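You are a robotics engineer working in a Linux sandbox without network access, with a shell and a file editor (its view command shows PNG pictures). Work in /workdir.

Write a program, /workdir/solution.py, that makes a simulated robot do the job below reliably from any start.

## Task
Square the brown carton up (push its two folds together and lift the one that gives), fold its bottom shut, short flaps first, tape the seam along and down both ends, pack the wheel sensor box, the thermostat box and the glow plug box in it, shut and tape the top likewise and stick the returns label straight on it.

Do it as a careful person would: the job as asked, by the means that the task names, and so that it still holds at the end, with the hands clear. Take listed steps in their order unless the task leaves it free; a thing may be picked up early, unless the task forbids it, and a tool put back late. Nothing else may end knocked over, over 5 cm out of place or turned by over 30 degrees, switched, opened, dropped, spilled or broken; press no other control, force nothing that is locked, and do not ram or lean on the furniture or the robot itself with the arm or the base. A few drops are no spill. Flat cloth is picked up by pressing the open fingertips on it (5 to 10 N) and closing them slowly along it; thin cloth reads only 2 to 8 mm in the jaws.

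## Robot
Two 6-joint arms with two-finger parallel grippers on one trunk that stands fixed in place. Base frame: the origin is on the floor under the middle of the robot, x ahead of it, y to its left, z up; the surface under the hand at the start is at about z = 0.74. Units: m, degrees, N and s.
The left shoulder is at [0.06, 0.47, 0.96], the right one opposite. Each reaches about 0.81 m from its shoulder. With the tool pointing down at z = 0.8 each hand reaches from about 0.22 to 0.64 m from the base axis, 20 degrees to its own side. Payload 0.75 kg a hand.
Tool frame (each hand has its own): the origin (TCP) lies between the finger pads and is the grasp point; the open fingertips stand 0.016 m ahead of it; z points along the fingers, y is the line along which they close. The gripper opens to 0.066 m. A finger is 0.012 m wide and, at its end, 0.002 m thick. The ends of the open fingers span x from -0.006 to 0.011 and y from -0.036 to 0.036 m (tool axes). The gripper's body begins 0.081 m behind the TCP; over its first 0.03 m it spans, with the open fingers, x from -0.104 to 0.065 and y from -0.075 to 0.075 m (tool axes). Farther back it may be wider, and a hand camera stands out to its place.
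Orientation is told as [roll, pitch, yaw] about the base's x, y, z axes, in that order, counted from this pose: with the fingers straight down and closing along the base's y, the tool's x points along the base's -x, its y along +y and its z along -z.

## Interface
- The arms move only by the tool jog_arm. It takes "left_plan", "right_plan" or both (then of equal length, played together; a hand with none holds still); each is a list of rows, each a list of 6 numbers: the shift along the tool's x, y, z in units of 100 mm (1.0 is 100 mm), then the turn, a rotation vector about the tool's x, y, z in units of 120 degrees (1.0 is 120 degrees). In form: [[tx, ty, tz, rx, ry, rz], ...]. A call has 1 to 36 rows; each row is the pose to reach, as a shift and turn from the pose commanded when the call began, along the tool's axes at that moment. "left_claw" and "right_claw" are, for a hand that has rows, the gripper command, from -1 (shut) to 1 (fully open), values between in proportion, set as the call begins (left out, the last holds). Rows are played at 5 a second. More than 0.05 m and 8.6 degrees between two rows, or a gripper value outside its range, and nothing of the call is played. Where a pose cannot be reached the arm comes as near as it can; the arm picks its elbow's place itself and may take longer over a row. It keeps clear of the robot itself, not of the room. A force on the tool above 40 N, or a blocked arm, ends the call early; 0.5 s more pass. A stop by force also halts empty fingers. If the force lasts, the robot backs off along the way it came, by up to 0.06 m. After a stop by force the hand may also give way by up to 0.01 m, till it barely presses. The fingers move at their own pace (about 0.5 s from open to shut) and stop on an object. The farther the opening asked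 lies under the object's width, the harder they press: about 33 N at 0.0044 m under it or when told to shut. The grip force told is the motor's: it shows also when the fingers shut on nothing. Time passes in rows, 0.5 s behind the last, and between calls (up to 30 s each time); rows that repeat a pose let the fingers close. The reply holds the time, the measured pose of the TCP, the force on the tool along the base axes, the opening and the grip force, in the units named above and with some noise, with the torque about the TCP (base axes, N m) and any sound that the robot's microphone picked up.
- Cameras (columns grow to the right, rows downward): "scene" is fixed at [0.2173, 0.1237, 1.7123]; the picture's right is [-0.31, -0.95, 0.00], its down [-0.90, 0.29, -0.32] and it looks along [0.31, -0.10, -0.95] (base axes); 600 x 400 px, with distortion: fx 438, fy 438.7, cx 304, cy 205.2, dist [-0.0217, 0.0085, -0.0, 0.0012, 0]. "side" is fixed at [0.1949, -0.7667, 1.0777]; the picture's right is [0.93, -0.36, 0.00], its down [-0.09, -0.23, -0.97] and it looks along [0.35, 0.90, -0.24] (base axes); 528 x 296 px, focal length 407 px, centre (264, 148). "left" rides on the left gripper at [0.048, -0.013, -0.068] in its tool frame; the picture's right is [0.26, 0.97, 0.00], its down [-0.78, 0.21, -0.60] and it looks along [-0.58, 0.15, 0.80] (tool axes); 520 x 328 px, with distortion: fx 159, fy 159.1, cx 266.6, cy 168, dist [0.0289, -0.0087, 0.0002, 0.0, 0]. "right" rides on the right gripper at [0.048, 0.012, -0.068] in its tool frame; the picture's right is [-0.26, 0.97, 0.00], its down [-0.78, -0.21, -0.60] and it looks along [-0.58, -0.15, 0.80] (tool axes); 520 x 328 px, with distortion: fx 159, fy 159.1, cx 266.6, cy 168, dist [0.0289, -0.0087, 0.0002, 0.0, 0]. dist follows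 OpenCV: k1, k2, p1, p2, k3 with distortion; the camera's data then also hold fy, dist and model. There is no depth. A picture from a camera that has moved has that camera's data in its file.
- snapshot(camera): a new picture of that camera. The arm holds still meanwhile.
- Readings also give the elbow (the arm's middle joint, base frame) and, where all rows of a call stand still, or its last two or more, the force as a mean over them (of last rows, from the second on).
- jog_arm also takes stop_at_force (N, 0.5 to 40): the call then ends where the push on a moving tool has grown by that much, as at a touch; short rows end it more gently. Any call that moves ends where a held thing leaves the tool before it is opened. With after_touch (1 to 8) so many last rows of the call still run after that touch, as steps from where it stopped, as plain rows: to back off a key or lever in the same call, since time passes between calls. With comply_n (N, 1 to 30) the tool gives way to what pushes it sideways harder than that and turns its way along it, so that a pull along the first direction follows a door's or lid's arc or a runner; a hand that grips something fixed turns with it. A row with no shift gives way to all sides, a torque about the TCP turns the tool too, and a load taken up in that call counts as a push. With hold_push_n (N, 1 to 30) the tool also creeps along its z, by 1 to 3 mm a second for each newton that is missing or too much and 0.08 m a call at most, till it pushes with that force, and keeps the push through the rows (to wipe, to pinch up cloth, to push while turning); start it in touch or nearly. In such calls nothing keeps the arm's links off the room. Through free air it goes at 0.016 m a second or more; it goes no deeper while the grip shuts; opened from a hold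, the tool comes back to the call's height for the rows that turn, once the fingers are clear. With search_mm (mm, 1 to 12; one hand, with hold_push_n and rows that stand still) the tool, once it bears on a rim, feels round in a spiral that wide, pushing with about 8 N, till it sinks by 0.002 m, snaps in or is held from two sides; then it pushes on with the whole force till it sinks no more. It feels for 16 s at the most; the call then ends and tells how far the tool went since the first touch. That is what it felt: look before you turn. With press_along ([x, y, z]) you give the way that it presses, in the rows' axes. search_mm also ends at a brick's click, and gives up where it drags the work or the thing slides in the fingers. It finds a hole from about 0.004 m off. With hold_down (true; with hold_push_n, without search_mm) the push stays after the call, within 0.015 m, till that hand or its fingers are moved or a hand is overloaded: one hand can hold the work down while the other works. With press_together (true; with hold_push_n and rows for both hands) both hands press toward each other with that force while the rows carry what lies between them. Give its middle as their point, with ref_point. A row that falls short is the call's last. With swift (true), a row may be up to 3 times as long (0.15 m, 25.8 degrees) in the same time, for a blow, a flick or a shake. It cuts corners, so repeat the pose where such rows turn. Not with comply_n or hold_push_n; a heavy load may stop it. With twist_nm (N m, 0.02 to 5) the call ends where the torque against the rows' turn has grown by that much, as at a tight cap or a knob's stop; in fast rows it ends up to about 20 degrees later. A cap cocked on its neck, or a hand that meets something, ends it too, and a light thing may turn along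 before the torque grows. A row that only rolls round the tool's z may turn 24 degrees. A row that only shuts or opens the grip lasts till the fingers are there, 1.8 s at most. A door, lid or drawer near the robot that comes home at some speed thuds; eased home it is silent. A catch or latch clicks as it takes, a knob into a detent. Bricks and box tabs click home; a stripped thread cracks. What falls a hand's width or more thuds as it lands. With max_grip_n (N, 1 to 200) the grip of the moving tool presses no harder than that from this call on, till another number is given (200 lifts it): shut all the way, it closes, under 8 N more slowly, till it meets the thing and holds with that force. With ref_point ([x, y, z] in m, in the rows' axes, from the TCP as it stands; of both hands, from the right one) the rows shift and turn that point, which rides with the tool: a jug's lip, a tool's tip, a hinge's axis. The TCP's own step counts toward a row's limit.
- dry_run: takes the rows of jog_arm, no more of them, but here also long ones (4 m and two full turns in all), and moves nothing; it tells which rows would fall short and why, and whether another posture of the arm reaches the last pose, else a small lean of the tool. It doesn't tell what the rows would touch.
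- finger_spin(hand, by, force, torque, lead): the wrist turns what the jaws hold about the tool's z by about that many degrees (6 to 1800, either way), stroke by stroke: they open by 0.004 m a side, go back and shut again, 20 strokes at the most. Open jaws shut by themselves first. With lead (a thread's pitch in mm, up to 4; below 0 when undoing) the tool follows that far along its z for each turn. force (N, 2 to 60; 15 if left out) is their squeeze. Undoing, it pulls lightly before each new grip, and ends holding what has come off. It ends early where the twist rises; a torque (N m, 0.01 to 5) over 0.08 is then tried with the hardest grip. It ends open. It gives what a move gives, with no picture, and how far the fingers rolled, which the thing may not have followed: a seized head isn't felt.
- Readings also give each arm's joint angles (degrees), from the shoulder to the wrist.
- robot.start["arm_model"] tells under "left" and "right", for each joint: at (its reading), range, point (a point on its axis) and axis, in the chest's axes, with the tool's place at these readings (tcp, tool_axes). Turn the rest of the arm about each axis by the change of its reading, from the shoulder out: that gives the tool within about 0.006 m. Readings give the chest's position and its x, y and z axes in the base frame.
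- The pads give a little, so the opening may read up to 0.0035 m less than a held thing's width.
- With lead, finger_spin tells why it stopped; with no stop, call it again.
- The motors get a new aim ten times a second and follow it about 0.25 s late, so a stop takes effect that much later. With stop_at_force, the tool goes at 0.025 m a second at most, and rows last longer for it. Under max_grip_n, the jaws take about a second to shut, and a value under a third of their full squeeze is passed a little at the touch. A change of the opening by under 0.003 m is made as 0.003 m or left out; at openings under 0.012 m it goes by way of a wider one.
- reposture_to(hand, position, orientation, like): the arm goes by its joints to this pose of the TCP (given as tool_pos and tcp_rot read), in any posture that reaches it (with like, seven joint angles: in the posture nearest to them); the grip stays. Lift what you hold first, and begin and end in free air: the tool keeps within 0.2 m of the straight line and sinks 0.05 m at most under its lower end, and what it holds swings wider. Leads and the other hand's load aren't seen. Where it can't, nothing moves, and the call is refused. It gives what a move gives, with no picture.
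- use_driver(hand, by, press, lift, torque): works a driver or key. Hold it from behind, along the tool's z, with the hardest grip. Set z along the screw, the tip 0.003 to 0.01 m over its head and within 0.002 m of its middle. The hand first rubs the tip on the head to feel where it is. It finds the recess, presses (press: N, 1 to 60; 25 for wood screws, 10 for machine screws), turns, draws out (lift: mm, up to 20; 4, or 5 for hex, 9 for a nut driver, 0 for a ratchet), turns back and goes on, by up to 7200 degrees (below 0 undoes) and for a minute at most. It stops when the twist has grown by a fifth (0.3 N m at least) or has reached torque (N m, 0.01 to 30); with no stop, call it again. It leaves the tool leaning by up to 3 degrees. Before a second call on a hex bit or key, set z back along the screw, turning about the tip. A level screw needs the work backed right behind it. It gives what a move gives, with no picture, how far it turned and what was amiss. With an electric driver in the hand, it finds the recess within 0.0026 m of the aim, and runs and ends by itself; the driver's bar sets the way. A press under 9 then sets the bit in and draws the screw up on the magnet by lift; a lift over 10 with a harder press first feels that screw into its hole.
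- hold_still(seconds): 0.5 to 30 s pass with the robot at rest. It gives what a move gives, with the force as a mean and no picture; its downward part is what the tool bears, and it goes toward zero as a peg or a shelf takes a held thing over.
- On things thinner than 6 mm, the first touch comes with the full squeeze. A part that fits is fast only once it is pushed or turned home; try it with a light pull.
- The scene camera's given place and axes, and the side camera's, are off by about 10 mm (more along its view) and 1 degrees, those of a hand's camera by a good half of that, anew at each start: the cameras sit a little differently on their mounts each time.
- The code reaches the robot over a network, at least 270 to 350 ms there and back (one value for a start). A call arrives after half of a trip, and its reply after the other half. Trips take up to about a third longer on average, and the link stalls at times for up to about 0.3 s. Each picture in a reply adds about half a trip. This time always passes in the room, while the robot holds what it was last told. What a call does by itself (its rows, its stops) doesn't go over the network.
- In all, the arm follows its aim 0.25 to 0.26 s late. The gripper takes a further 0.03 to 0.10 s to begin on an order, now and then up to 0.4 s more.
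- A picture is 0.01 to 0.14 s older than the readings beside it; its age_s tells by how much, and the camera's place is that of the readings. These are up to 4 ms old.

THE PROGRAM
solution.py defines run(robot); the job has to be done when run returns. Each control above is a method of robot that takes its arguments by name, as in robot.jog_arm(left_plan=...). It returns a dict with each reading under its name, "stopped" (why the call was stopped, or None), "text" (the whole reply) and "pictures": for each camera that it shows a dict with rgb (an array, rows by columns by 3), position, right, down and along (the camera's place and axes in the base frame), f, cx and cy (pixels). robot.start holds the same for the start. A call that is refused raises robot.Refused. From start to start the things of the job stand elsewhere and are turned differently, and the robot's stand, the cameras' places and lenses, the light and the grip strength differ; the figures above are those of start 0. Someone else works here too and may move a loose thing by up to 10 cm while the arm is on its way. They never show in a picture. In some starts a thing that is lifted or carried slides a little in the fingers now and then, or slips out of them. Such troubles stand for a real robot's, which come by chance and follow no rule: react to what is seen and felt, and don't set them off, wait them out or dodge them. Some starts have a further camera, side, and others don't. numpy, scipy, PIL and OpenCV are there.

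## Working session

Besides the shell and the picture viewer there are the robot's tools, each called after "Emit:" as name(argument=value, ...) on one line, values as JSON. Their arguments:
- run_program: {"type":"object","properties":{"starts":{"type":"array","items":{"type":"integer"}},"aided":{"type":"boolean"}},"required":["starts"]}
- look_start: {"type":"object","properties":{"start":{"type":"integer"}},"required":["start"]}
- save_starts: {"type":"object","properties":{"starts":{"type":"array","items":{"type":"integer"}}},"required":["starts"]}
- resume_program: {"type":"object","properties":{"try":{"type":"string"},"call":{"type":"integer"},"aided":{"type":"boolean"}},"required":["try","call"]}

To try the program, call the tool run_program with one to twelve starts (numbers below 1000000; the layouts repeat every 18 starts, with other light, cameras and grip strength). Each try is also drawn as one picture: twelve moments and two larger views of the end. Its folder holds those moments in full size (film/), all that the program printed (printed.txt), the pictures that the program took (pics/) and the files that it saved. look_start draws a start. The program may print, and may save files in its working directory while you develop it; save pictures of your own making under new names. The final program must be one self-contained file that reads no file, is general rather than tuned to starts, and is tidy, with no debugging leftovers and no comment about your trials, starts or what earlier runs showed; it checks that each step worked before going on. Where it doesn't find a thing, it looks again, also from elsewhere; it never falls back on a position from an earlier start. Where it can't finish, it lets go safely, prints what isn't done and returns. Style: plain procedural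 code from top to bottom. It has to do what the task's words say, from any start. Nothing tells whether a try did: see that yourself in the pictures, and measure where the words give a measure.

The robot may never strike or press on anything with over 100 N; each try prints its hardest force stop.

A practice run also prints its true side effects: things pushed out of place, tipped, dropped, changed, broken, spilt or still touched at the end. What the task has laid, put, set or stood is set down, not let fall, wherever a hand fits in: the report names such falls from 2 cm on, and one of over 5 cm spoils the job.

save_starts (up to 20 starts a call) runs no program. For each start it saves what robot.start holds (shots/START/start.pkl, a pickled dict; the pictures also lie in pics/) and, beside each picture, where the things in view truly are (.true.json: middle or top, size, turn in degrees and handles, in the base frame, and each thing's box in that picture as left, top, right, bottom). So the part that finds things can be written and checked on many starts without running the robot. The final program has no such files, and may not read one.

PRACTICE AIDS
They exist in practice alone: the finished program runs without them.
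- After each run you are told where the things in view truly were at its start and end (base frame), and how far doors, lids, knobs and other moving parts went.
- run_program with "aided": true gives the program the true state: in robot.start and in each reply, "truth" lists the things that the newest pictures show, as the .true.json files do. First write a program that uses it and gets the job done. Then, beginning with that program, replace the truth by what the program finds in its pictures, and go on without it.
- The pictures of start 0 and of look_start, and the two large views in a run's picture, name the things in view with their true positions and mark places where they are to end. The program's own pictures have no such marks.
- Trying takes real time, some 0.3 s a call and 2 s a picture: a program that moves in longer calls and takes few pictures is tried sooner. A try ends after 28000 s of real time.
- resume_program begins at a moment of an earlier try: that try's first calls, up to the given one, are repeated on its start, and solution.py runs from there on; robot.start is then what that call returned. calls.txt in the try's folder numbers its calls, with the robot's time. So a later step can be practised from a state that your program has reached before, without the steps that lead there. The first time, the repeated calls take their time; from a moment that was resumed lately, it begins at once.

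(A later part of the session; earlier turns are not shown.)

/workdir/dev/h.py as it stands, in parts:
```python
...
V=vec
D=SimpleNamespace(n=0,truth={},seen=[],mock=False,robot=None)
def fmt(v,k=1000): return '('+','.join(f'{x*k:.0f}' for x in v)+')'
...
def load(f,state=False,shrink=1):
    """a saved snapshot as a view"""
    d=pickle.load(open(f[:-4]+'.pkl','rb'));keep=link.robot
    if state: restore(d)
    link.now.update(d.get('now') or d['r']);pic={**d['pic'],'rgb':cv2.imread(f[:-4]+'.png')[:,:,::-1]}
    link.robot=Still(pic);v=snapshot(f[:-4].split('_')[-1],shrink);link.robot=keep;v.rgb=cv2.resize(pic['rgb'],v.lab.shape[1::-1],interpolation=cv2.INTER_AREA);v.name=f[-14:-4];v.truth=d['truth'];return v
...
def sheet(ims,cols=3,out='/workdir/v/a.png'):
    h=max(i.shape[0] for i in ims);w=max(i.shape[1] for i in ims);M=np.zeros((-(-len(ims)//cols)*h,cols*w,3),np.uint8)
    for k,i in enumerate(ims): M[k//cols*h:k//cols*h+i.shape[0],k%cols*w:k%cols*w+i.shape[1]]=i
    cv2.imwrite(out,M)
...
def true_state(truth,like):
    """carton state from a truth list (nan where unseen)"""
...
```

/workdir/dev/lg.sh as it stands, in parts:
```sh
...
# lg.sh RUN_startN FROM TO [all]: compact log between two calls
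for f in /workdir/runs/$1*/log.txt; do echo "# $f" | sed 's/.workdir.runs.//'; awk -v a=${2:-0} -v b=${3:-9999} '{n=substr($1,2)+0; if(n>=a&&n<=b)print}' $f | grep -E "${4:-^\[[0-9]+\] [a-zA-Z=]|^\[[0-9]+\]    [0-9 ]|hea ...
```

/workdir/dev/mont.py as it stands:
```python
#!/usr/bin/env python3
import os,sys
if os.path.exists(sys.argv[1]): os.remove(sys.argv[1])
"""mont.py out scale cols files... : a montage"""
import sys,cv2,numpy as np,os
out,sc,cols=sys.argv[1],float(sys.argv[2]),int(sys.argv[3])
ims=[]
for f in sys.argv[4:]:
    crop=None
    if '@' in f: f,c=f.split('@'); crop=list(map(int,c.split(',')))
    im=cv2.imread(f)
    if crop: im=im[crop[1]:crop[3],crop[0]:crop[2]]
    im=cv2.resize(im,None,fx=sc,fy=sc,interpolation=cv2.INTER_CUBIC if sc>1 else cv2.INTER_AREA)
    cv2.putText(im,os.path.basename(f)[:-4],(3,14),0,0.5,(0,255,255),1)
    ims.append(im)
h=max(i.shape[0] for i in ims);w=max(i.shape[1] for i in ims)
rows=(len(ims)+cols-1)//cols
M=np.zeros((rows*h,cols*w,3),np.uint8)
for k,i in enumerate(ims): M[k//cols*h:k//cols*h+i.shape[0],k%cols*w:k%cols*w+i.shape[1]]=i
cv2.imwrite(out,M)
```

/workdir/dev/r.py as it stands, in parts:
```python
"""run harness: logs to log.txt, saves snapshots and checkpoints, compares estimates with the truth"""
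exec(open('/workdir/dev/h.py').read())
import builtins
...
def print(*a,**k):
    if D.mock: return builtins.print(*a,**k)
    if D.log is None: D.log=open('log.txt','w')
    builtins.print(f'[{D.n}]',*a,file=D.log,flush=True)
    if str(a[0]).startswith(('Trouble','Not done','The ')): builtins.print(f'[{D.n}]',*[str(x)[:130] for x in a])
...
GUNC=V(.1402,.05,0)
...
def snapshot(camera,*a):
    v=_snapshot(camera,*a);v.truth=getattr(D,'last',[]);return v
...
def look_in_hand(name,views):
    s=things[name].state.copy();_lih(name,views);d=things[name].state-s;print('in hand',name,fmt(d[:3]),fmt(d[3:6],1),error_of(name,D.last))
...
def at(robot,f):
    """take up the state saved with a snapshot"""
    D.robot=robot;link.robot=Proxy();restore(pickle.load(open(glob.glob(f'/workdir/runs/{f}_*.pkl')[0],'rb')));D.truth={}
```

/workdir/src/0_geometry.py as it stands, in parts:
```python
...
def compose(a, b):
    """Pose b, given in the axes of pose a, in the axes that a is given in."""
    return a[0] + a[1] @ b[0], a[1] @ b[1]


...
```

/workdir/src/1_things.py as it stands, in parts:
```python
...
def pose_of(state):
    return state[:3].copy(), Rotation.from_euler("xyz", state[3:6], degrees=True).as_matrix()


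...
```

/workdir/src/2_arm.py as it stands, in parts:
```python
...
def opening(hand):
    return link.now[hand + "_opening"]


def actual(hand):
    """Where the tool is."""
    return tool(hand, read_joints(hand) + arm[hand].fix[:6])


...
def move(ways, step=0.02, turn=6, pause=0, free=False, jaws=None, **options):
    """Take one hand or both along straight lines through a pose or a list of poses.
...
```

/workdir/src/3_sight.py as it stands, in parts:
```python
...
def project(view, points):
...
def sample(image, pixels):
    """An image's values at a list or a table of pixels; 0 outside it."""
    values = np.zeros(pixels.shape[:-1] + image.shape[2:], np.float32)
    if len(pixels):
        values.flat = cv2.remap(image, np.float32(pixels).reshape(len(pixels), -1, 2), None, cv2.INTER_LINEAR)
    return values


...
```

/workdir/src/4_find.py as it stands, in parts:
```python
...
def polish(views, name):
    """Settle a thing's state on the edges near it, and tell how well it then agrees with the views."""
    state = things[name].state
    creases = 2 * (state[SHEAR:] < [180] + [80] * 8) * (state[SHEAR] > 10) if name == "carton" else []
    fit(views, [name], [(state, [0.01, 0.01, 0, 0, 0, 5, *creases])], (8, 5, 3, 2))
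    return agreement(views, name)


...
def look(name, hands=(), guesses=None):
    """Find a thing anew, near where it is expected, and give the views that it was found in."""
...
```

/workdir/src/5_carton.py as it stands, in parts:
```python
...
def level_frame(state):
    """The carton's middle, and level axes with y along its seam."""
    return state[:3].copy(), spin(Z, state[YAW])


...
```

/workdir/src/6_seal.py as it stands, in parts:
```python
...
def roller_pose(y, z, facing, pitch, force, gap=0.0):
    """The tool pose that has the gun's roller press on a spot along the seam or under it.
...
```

View /workdir/v/a.png

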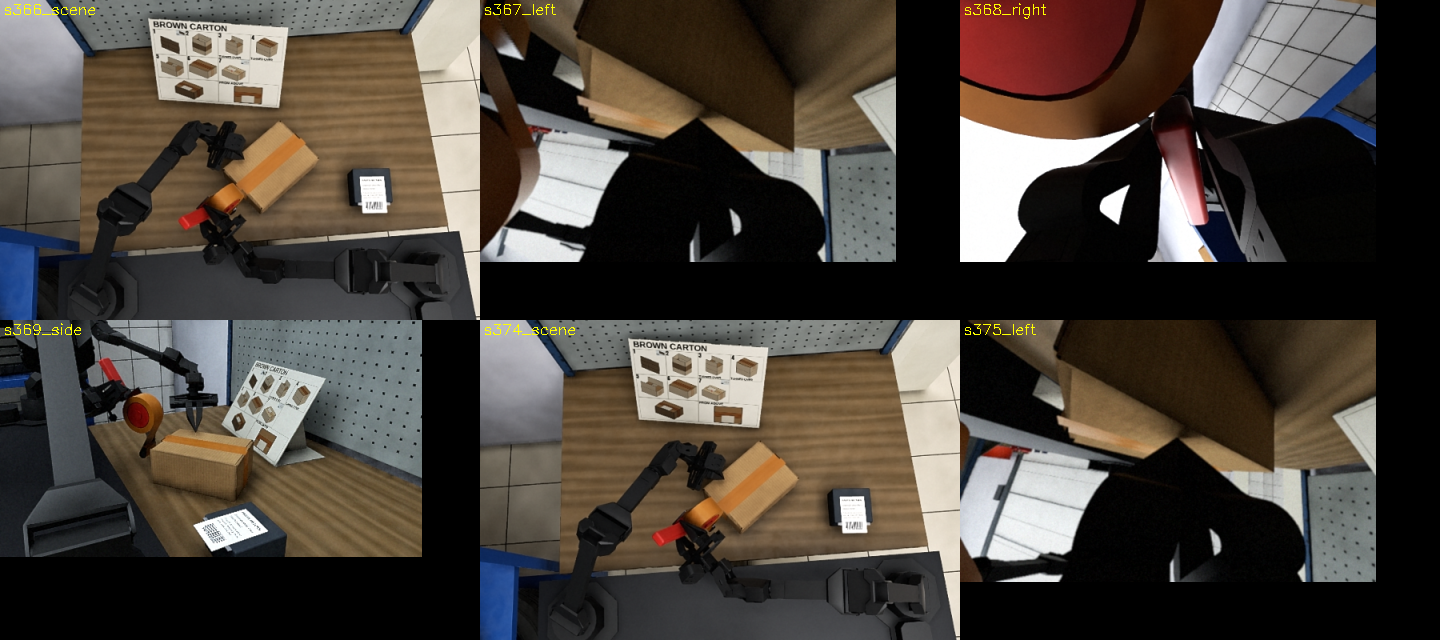

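```bash
cd /workdir; python dev/mont.py v/a.png 0.8 3 runs/078_start39/s238_left.png runs/078_start39/s239_right.png runs/078_start39/s191_left.png runs/078_start27/s297_left.png runs/078_start27/s298_scene.png@100,70,600,400  runs/078_start43/s312_scene.png@50,70,550,400
```

```text
(no output)
```

View /workdir/v/a.png

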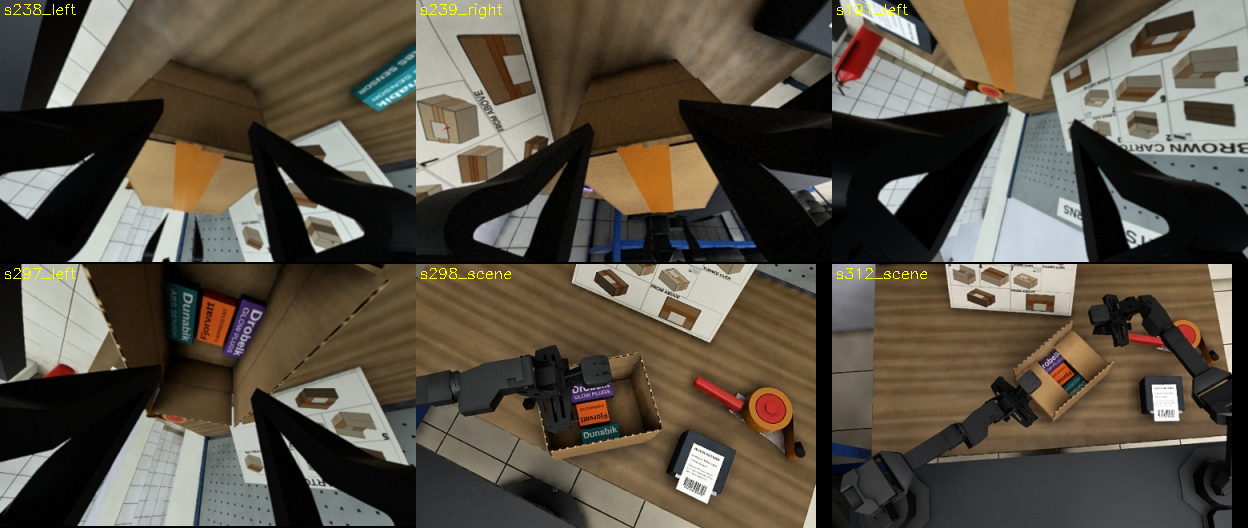

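```bash
cd /workdir; cat > dev/tails.py <<'E'
"""rectified end walls and top at each tape check"""
exec(open('/workdir/dev/h.py').read())
import re
def rect(v,f,n):
    m,a=level_frame(things['carton'].state);return sample(np.float32(v.rgb),project(v,m+f(*np.meshgrid(np.linspace(-.06,.06,100),np.linspace(0,1,n)))@a.T))
I=[]
for pat in sys.argv[1:]:
  for d in sorted(glob.glob(f'/workdir/runs/{pat}*')):
    for n,t in re.findall(r'\[(\d+)\] tape (.*)',open(d+'/log.txt').read()):
        n=int(n);l=load(f'{d}/s{n-1:03d}_left.png');r=load(f'{d}/s{n:03d}_right.png',True);sc=load(f'{d}/s{n-2:03d}_scene.png');polish([sc,l,r],'carton');C=[]
        for v,s in((l,1),(r,-1)):
            im=rect(v,lambda x,k:np.dstack([x,0*x+s*(END+.002),LID-k*.1]),84);C.append((im*150/np.median(im[...,0])).clip(0,255))
        im=np.uint8(np.vstack(C))[:,:,::-1].copy();cv2.putText(im,d.split('start')[1]+f' {n}',(2,80),0,.4,(255,255,255),1);im[84]=0;im[:,0]=0;I.append(im)
sheet(I,12)
E
python dev/tails.py 076 077 078; cat > dev/boxes.py <<'E'
exec(open('/workdir/dev/h.py').read())
import re
for pat in sys.argv[1:]:
  for d in sorted(glob.glob(f'/workdir/runs/{pat}*')):
    L=[]
    for n in re.findall(r'\[(\d+)\] look \w+ ?\w* box l ',open(d+'/log.txt').read()):
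        st=pickle.load(open(f'{d}/s{int(n):03d}_left.pkl','rb'));s=true_state(st['truth'],st['things']['carton']['state']);m,a=level_frame(s);T={t['name']:t for t in st['truth']}
        L.append(' '.join(fmt(((T[b]['centre']-m)@a)[:2]) for b in BOXES if b in T and norm(T[b]['centre']-m)<.12))
    if L: print(d[-10:],' | '.join(L))
E
python dev/boxes.py 075 077 078
```

```text
075_start0 (-37,-1) | (-39,-0) (36,-0) | (-60,-3) (63,-5) (5,0)
77_start21 (-36,1) | (-43,-2) (40,1) | (-56,-1) (59,0) (4,3)
77_start32 (-39,3) | (-44,3) (40,1) | (-59,4) (63,-0) (3,-3)
78_start24 (-36,1) | (-44,-3) (38,7) | (-53,-2) (58,4) (4,1)Traceback (most recent call last):
  File "/workdir/dev/boxes.py", line 7, in <module>
    st=pickle.load(open(f'{d}/s{int(n):03d}_left.pkl','rb'));s=true_state(st['truth'],st['things']['carton']['state']);m,a=level_frame(s);T={t['name']:t for t in st['truth']}
                   ~~~~^^^^^^^^^^^^^^^^^^^^^^^^^^^^^^^^^^^^
FileNotFoundError: [Errno 2] No such file or directory: '/workdir/runs/078_start27/s100_left.pkl'
```

View /workdir/v/a.png

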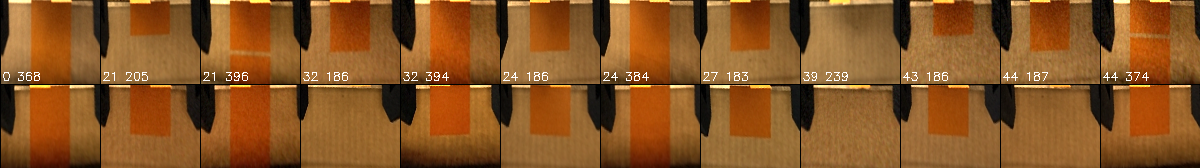

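```bash
cd /workdir; for s in 077_start21 077_start32 078_start24 078_start27 078_start39 078_start43 078_start44; do echo $s; grep -B1 -m1 "in hand gun" runs/$s/log.txt | cut -c6-130 | sed 's/90\/90\/90\/90//;s/look carton//'; grep "draw_tape.*roll" runs/$s/log.txt | head -7| sed 's/.*rF=//' | tr '\n' ' '; echo; done; cat dev/e_tape.py | head -50
```

```text
077_start21
  sl 0.81 (423,-59,877) 0 180 40 87  0/-1/6/0 | true (423,-63,876) 0 179 39 88 93/90/90/90 0/?/-2/12 1s
 in hand gun (0,0,2) (-0,0,-0) (575,-225,1093) -54 | true-est (-1,-6,2) yaw -1 tilt 90
(10,3,-8) o=21.9 (7,4,1) o=21.9 heard: rip, rip, rip (-4,-7,3) o=21.9 heard: rip, rip (-3,-10,-6) o=21.9 heard: rip, rip, rip, rip (-0,-13,-3) o=21.9 (-2,6,0) o=22.2 heard: rip (-0,-11,-3) o=22.2 heard: snap 
077_start32
  sl 0.82 (419,-53,877) 0 180 37 89  0/1/0/0 | true (420,-54,876) 0 179 37 88 94/90/90/90 0/?/-1/12 1s
 in hand gun (4,0,-2) (0,-4,-0) (582,-214,1080) 2 | true-est (0,-1,-0) yaw -4 tilt 85
(8,3,-8) o=21.8 (-5,-6,3) o=21.8 heard: rip, rip (-3,-6,3) o=21.8 heard: rip, rip (-2,-10,-4) o=21.8 heard: rip, rip, rip, rip (-1,-12,-3) o=21.8 (-3,4,-1) o=22.1 heard: rip (-1,-9,-3) o=22.4 
078_start24
  sl 0.82 (419,-58,877) 0 180 40 88  1/0/6/0 | true (419,-55,876) 0 180 41 88 92/90/90/90 0/?/-2/7 2s
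 in hand gun (-0,0,-1) (0,-0,-0) (576,-218,1098) -50 | true-est (2,4,2) yaw 1 tilt 90
(9,2,-8) o=21.8 (6,4,-0) o=21.8 heard: rip, rip, rip, rip (-2,-6,3) o=21.8 heard: rip, rip (-2,-9,-4) o=21.8 heard: rip, rip, rip, rip (1,-11,-3) o=21.8 (-3,5,-1) o=21.8 heard: rip (0,-11,-3) o=22.1 heard: snap 
078_start27
  sl 0.81 (419,-61,877) 0 180 40 88  1/-1/4/-4 | true (418,-62,876) 0 179 40 88 93/90/90/90 1/?/-1/12 2
 in hand gun (0,-0,29) (-0,10,-0) (580,-216,1089) -115 | true-est (-3,1,0) yaw -0 tilt 100
(9,2,-6) o=21.8 (6,4,2) o=21.8 heard: rip, rip, rip (-3,-6,3) o=21.8 heard: rip, rip (-1,-10,-4) o=21.8 heard: rip, rip, rip, rip (0,-11,-4) o=21.8 (-2,4,-1) o=22.2 heard: rip, rip (0,-11,-4) o=22.2 heard: snap 
078_start39
  sl 0.80 (416,-60,877) 0 180 40 87  0/-1/1/1 | true (417,-65,875) 0 179 39 88 93/90/90/90 0/?/-3/13 2s
 in hand gun (1,-0,33) (-0,10,-0) (581,-215,1091) -117 | true-est (-2,-5,1) yaw 0 tilt 100
(9,3,-6) o=21.8 (5,3,1) o=21.8 heard: rip, rip (-4,-7,1) o=21.8 heard: rip, rip (-1,-11,-5) o=21.8 heard: rip, rip, rip, rip (1,-14,-4) o=21.8 (-2,5,-1) o=22.4 (-0,-12,-3) o=22.7 
078_start43
  sl 0.85 (422,-58,877) 0 180 40 89  0/0/2/1 | true (419,-60,876) 0 180 41 88 92/90/90/90 0/?/-3/11 2s
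 in hand gun (-0,-0,3) (-0,0,0) (583,-222,1096) -50 | true-est (-3,2,-0) yaw -15 tilt 91
(9,3,-8) o=21.9 (8,4,2) o=21.9 heard: rip, rip, rip (-4,-6,2) o=21.9 heard: rip, rip (-1,-10,-4) o=21.9 heard: rip, rip, rip, rip (0,-12,-3) o=21.9 (-3,5,-0) o=22.0 heard: rip (-0,-10,-3) o=22.0 heard: snap 
078_start44
  sl 0.74 (424,-58,877) 0 180 39 88  0/1/1/0 | true (424,-59,876) 0 179 39 88 94/90/90/90 0/?/-1/11 2s
 in hand gun (2,0,-6) (-0,-8,-0) (588,-215,1089) 15 | true-est (0,0,0) yaw -2 tilt 82
(8,3,-9) o=21.7 (7,3,1) o=21.7 heard: rip, rip (-4,-6,4) o=21.7 heard: rip (-1,-9,-3) o=21.7 heard: rip, rip, rip, rip (-0,-10,-4) o=21.7 (-3,6,-0) o=22.5 heard: rip, rip (-2,-10,-3) o=22.2 heard: snap 
import sys; sys.path.insert(0,'/workdir/dev')
from e1 import *
def run(robot):
    begin(robot,'032_start0','ready')
    c,T=V(.4305,-.0675,.929),spin(Z,-52.2);d=-T[:,0]
    r=.012;L=.1235
    def at(s,z,n,p,F,off=0):
        N=Z*cos(n)+d*sin(n);q=c+Z*z+d*s+N*(r+off);g,R=gun_tool(q,gun_axes(d,p))
        return g-N*F*V(.0014,.0014,.001),spin(np.cross(q-g,N*F),-5)@R
    def go(*w,step=.006,cams=()):
        move({'right':[at(*x) for x in w]},step=step,turn=3);snap(*cams)
        if not D.mock:
            p,G=gunpose();p=p-c;print(D.n,'aim',fmt(w[-1][:2]),w[-1][2:5],'true',fmt([p@d,p[2],p@T[:,1]]),round(np.degrees(np.arctan2(G[2,0],G[:,0]@d))),'o',opening('right'),'e',fmt((actual('right')[0]-meant('right')[0])@np.c_[d,Z]),'M',round(V(*link.now['right_moment'])@T[:,1],2))
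    go((-L,-.06,-90,95,0,.015))
    if not D.mock: regrip_from_truth()
    go((-L,-.06,-90,95,0,.005));cp('wall')
    go((-L,-.06,-90,95,5),(-L,-.004,-90,95,5))
    go((-L+.008,0,-45,90,5),(-L+.012,0,0,85,15))
    go((-.03,0,0,80,15),cams=('side',))
    hold=lambda z:tip_at(c+T@V(-.06,.07,z),T@pointing(-62,48),.006)
    move({'left':meant('left',Z*.03)},free=True);move({'left':hold(.02)},jaws=0);move({'left':hold(-.012)},step=.005)
    go((-.03,0,0,80,0,.005),(.0,0,0,80,0,.005),cams=('side',));go((0,0,0,80,15))
    go((L,0,0,78,15))
    cp('edge')
    go((L,0,45,75,0),(L,0,80,60,0,.004),(L,-.015,90,30,0,.004),cams=('side',));go((L,-.015,90,30,6));go((L,-.06,90,30,6),cams=('scene',))
    cp('down')
    for p in(40,45,50,55,60): go((L,-.06,90,p,3))
    go((L,-.06,90,50,0,.04),(L,.05,90,50,0,.04),(-L-.1,.05,90,80,0,0),cams=('side',),step=.02)
    move({'left':meant('left',Z*.03)},free=True);begin_way('left',[(c+d*.14+Z*.02,T@pointing(0,30))],.066);snap('left','scene');st()
    cp('taped')
```

```bash
cd /workdir; grep "in hand gun" runs/078_start44/log.txt runs/078_start39/log.txt | cut -c1-50; cat > solution.py <<'E'
exec(open('/workdir/dev/r.py').read())
def roll(*stops,cams=('scene',),**o):
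    link.heard='';move({"right": [roller_pose(*s) for s in stops]}, step=0.006, turn=3, **o)
    m,a=level_frame(things['carton'].state);M=V(*link.now['right_moment'])@a;T=[]
    for c in cams: snapshot(c);T+=D.last
    s=true_state(T,things['carton'].state);g=compose(actual('right'),pose_of(things['gun'].state));t={x['name']:x for x in T}.get('red tape gun')
    print('R',fmt(stops[-1][:2]),stops[-1][2:],'M',M.round(2),'roller',fmt((g[0]-m)@a-Z*LID),'gun',t and (fmt((t['centre']-g[0]-g[1]@GUNC)@a),t['tilt']),'carton',fmt((s[:3]-m)@a),fmt(s[3:6]-things['carton'].state[3:6],1),'o',opening('right'),link.heard)
def run(robot):
    at(robot,'078_start44/s161');end=END+BOARD/2;tail=.058
    look_in_hand('gun',look('carton',['left']))
    roll((-end,0,-90,95,0,.025),(-end,-tail-.004,-90,95,0,.015),(-end,-tail,-90,95,0,.009),free=True)
    for F in(2.5,5,7,9,11):
        roll((-end,-tail,-90,95,F))
        roll((-end,-tail+.015,-90,95,F))
        if link.heard: break
    roll((-end,-.02,-90,95,F));roll((-end,0,-90,95,F))
    roll((-end,0,-80,92,0,.003),(-end,0,-40,88,0,.005),(-end+.012,0,0,85,0,.004),(-end+.014,0,0,85,15),(-.03,0,0,80,15),cams=('scene','left','right'))
E
```

```text
runs/078_start44/log.txt:[159] in hand gun (2,0,-6
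runs/078_start44/log.txt:[346] in hand gun (3,-0,6
runs/078_start39/log.txt:[160] in hand gun (1,-0,3
runs/078_start39/log.txt:[209] in hand gun (-2,0,5
```

```bash
cd /workdir && ls && wc -l src/*.py && cat solution.py && cat dev/r.py
```

```text
dev
old
pics
runs
shots
solution.py
src
start0
v
   87 src/0_geometry.py
   93 src/1_things.py
  398 src/2_arm.py
  222 src/3_sight.py
  163 src/4_find.py
  235 src/5_carton.py
  190 src/6_seal.py
  173 src/7_pack.py
   79 src/8_job.py
 1640 total
exec(open('/workdir/dev/r.py').read())
def roll(*stops,cams=('scene',),**o):
    link.heard='';move({"right": [roller_pose(*s) for s in stops]}, step=0.006, turn=3, **o)
    m,a=level_frame(things['carton'].state);M=V(*link.now['right_moment'])@a;T=[]
    for c in cams: snapshot(c);T+=D.last
    s=true_state(T,things['carton'].state);g=compose(actual('right'),pose_of(things['gun'].state));t={x['name']:x for x in T}.get('red tape gun')
    print('R',fmt(stops[-1][:2]),stops[-1][2:],'M',M.round(2),'roller',fmt((g[0]-m)@a-Z*LID),'gun',t and (fmt((t['centre']-g[0]-g[1]@GUNC)@a),t['tilt']),'carton',fmt((s[:3]-m)@a),fmt(s[3:6]-things['carton'].state[3:6],1),'o',opening('right'),link.heard)
def run(robot):
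    at(robot,'078_start44/s161');end=END+BOARD/2;tail=.058
    look_in_hand('gun',look('carton',['left']))
    roll((-end,0,-90,95,0,.025),(-end,-tail-.004,-90,95,0,.015),(-end,-tail,-90,95,0,.009),free=True)
    for F in(2.5,5,7,9,11):
        roll((-end,-tail,-90,95,F))
        roll((-end,-tail+.015,-90,95,F))
        if link.heard: break
    roll((-end,-.02,-90,95,F));roll((-end,0,-90,95,F))
    roll((-end,0,-80,92,0,.003),(-end,0,-40,88,0,.005),(-end+.012,0,0,85,0,.004),(-end+.014,0,0,85,15),(-.03,0,0,80,15),cams=('scene','left','right'))
"""run harness: logs to log.txt, saves snapshots and checkpoints, compares estimates with the truth"""
exec(open('/workdir/dev/h.py').read())
import builtins
D.trace=();D.cams=('left','right');D.names=['carton'];D.log=None;D.save=True;D.step=0;D.tag=0
def print(*a,**k):
    if D.mock: return builtins.print(*a,**k)
    if D.log is None: D.log=open('log.txt','w')
    builtins.print(f'[{D.n}]',*a,file=D.log,flush=True)
    if str(a[0]).startswith(('Trouble','Not done','The ')): builtins.print(f'[{D.n}]',*[str(x)[:130] for x in a])
def note(r):
    for t in r.get('truth') or []: D.truth[t['name']]=t
    if 'truth' in r: D.seen=[t['name'] for t in r['truth']]
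def stack(tb=None): return '>'.join(f'{f.name}:{f.lineno}' for f in (traceback.extract_tb(tb) if tb else traceback.extract_stack()) if '/src/' in f.filename and f.name not in('call','follow','move','attempt','work_through','run','snapshot','begin_way'))
class Proxy:
    def __getattr__(s,name):
        if name in('start','Refused'): return getattr(D.robot,name)
        def f(**k):
            r=getattr(D.robot,name)(**k);D.n+=1
            if D.mock: return r
            if name=='snapshot':
                note(r);D.last=r.get('truth') or []
                if D.save:
                    c=k['camera'];p=r['pictures'][c];cv2.imwrite(f's{D.n:03d}_{c}.png',p['rgb'][:,:,::-1]);link.now.update(r)
                    pickle.dump(dict(dump(),pic={k:v for k,v in p.items() if k!='rgb'},truth=r.get('truth')),open(f's{D.n:03d}_{c}.pkl','wb'))
            else:
                extra=[l[:330] for l in r['text'].split('\n') if not l.startswith(('time_s','left_','right_','chest','left joints','right joints','stops so far'))]
                pickle.dump((D.n,name,stack(),k,{a:b for a,b in r.items() if a not in('pictures','truth')}),open('calls.pkl','ab'))
                print('  .',stack(),*[f"{h[0]}F={fmt(r[h+'_contact_force'],1)} o={r[h+'_opening']*1000:.1f}" for h in SIDE if h+'_plan' in k],*extra)
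                if any(t in stack() for t in D.trace):
                    T=[];link.now.update(r)
                    for c in D.cams: s.snapshot(camera=c);T+=D.last
                    print('     true',*[error_of(n,T).split('|')[-1] for n in D.names],*[f'{h[0]}tip={fmt(actual(h)[0]+actual(h)[1][:,2]*.016)}' for h in SIDE])
            return r
        return f
def error_of(name,truth):
    s=things[name].state
    if name=='carton':
        t=true_state(truth,s);return fs(s)+' | true '+fs(t)
    T={t['name']:t for t in truth};p,R=place(name)
    t=T.get({'label':'returns label','gun':'red tape gun'}.get(name,name))
    if name=='gun': p=p+R@GUNC
    return f"{fmt(p)} {heading(R[:,0]):.0f}"+(f" | true-est {fmt(V(*t['centre'])-p)} yaw {wrap(t['yaw']-heading(R[:,0]),90):.0f} tilt {t['tilt']}" if t else '')
GUNC=V(.1402,.05,0)
_snapshot,_locate,_attempt,_lih,_scan,_best=snapshot,locate,attempt,look_in_hand,scan_flaps,best_posture
def snapshot(camera,*a):
    v=_snapshot(camera,*a);v.truth=getattr(D,'last',[]);return v
def locate(views,name,*a):
    t=time.process_time();ok=_locate(views,name,*a)
    if ok or 'keep_track' not in stack(): print('look',name,''.join(v.camera[0] for v in views),f'{agreement(views,name):.2f}' if ok else 'FAIL',error_of(name,sum((v.truth for v in views),[])),f'{time.process_time()-t:.0f}s')
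    return ok
def scan_flaps(views,flaps):
    _scan(views,flaps);print('scan',error_of('carton',sum((v.truth for v in views),[])))
def look_in_hand(name,views):
    s=things[name].state.copy();_lih(name,views);d=things[name].state-s;print('in hand',name,fmt(d[:3]),fmt(d[3:6],1),error_of(name,D.last))
def best_posture(hand,poses,*a,**k):
    r=_best(hand,poses,*a,**k)
    if r[1]<-.004 and sys._getframe(1).f_code.co_name=='begin_way': print('NO POSTURE',hand,r[1]);why(hand,poses)
    return r
def cp(name):
    if not D.mock: pickle.dump(dump(),open(f'cp_{name}.pkl','wb'));print(f'== cp {name} t={link.now["time_s"]:.0f}')
def attempt(title,action):
    titles=[t for t,_ in STEPS]
    if title in titles and D.step!=titles.index(title): D.step=titles.index(title);cp(D.step)
    def traced():
        try: action()
        except Trouble as e:
            print('raised at',stack(e.__traceback__))
            if not D.mock:
                T=[];cp(f't{D.n}')
                for c in ['scene',*SIDE]+['side']*('side' in D.robot.start.get('pictures',{})): link.robot.snapshot(camera=c);T+=D.last
                if 'carton' in things: print('state',error_of('carton',T))
            raise
    return _attempt(title,traced)
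def begin(robot,run=None,name=None):
    D.robot=robot;link.robot=Proxy()
    if run: restore(pickle.load(open(glob.glob(f'/workdir/runs/{run}*/cp_{name}.pkl')[0],'rb')))
    else:
        link.now.update(robot.start);note(robot.start)
        for h in SIDE: settle(h)
def go(robot,run=None,first=0,last=None,tries=4):
    global TRIES
    TRIES=tries;begin(robot,run,first);D.step=first
    work_through(STEPS[first:last])
    if last: cp(last)
def at(robot,f):
    """take up the state saved with a snapshot"""
    D.robot=robot;link.robot=Proxy();restore(pickle.load(open(glob.glob(f'/workdir/runs/{f}_*.pkl')[0],'rb')));D.truth={}
```

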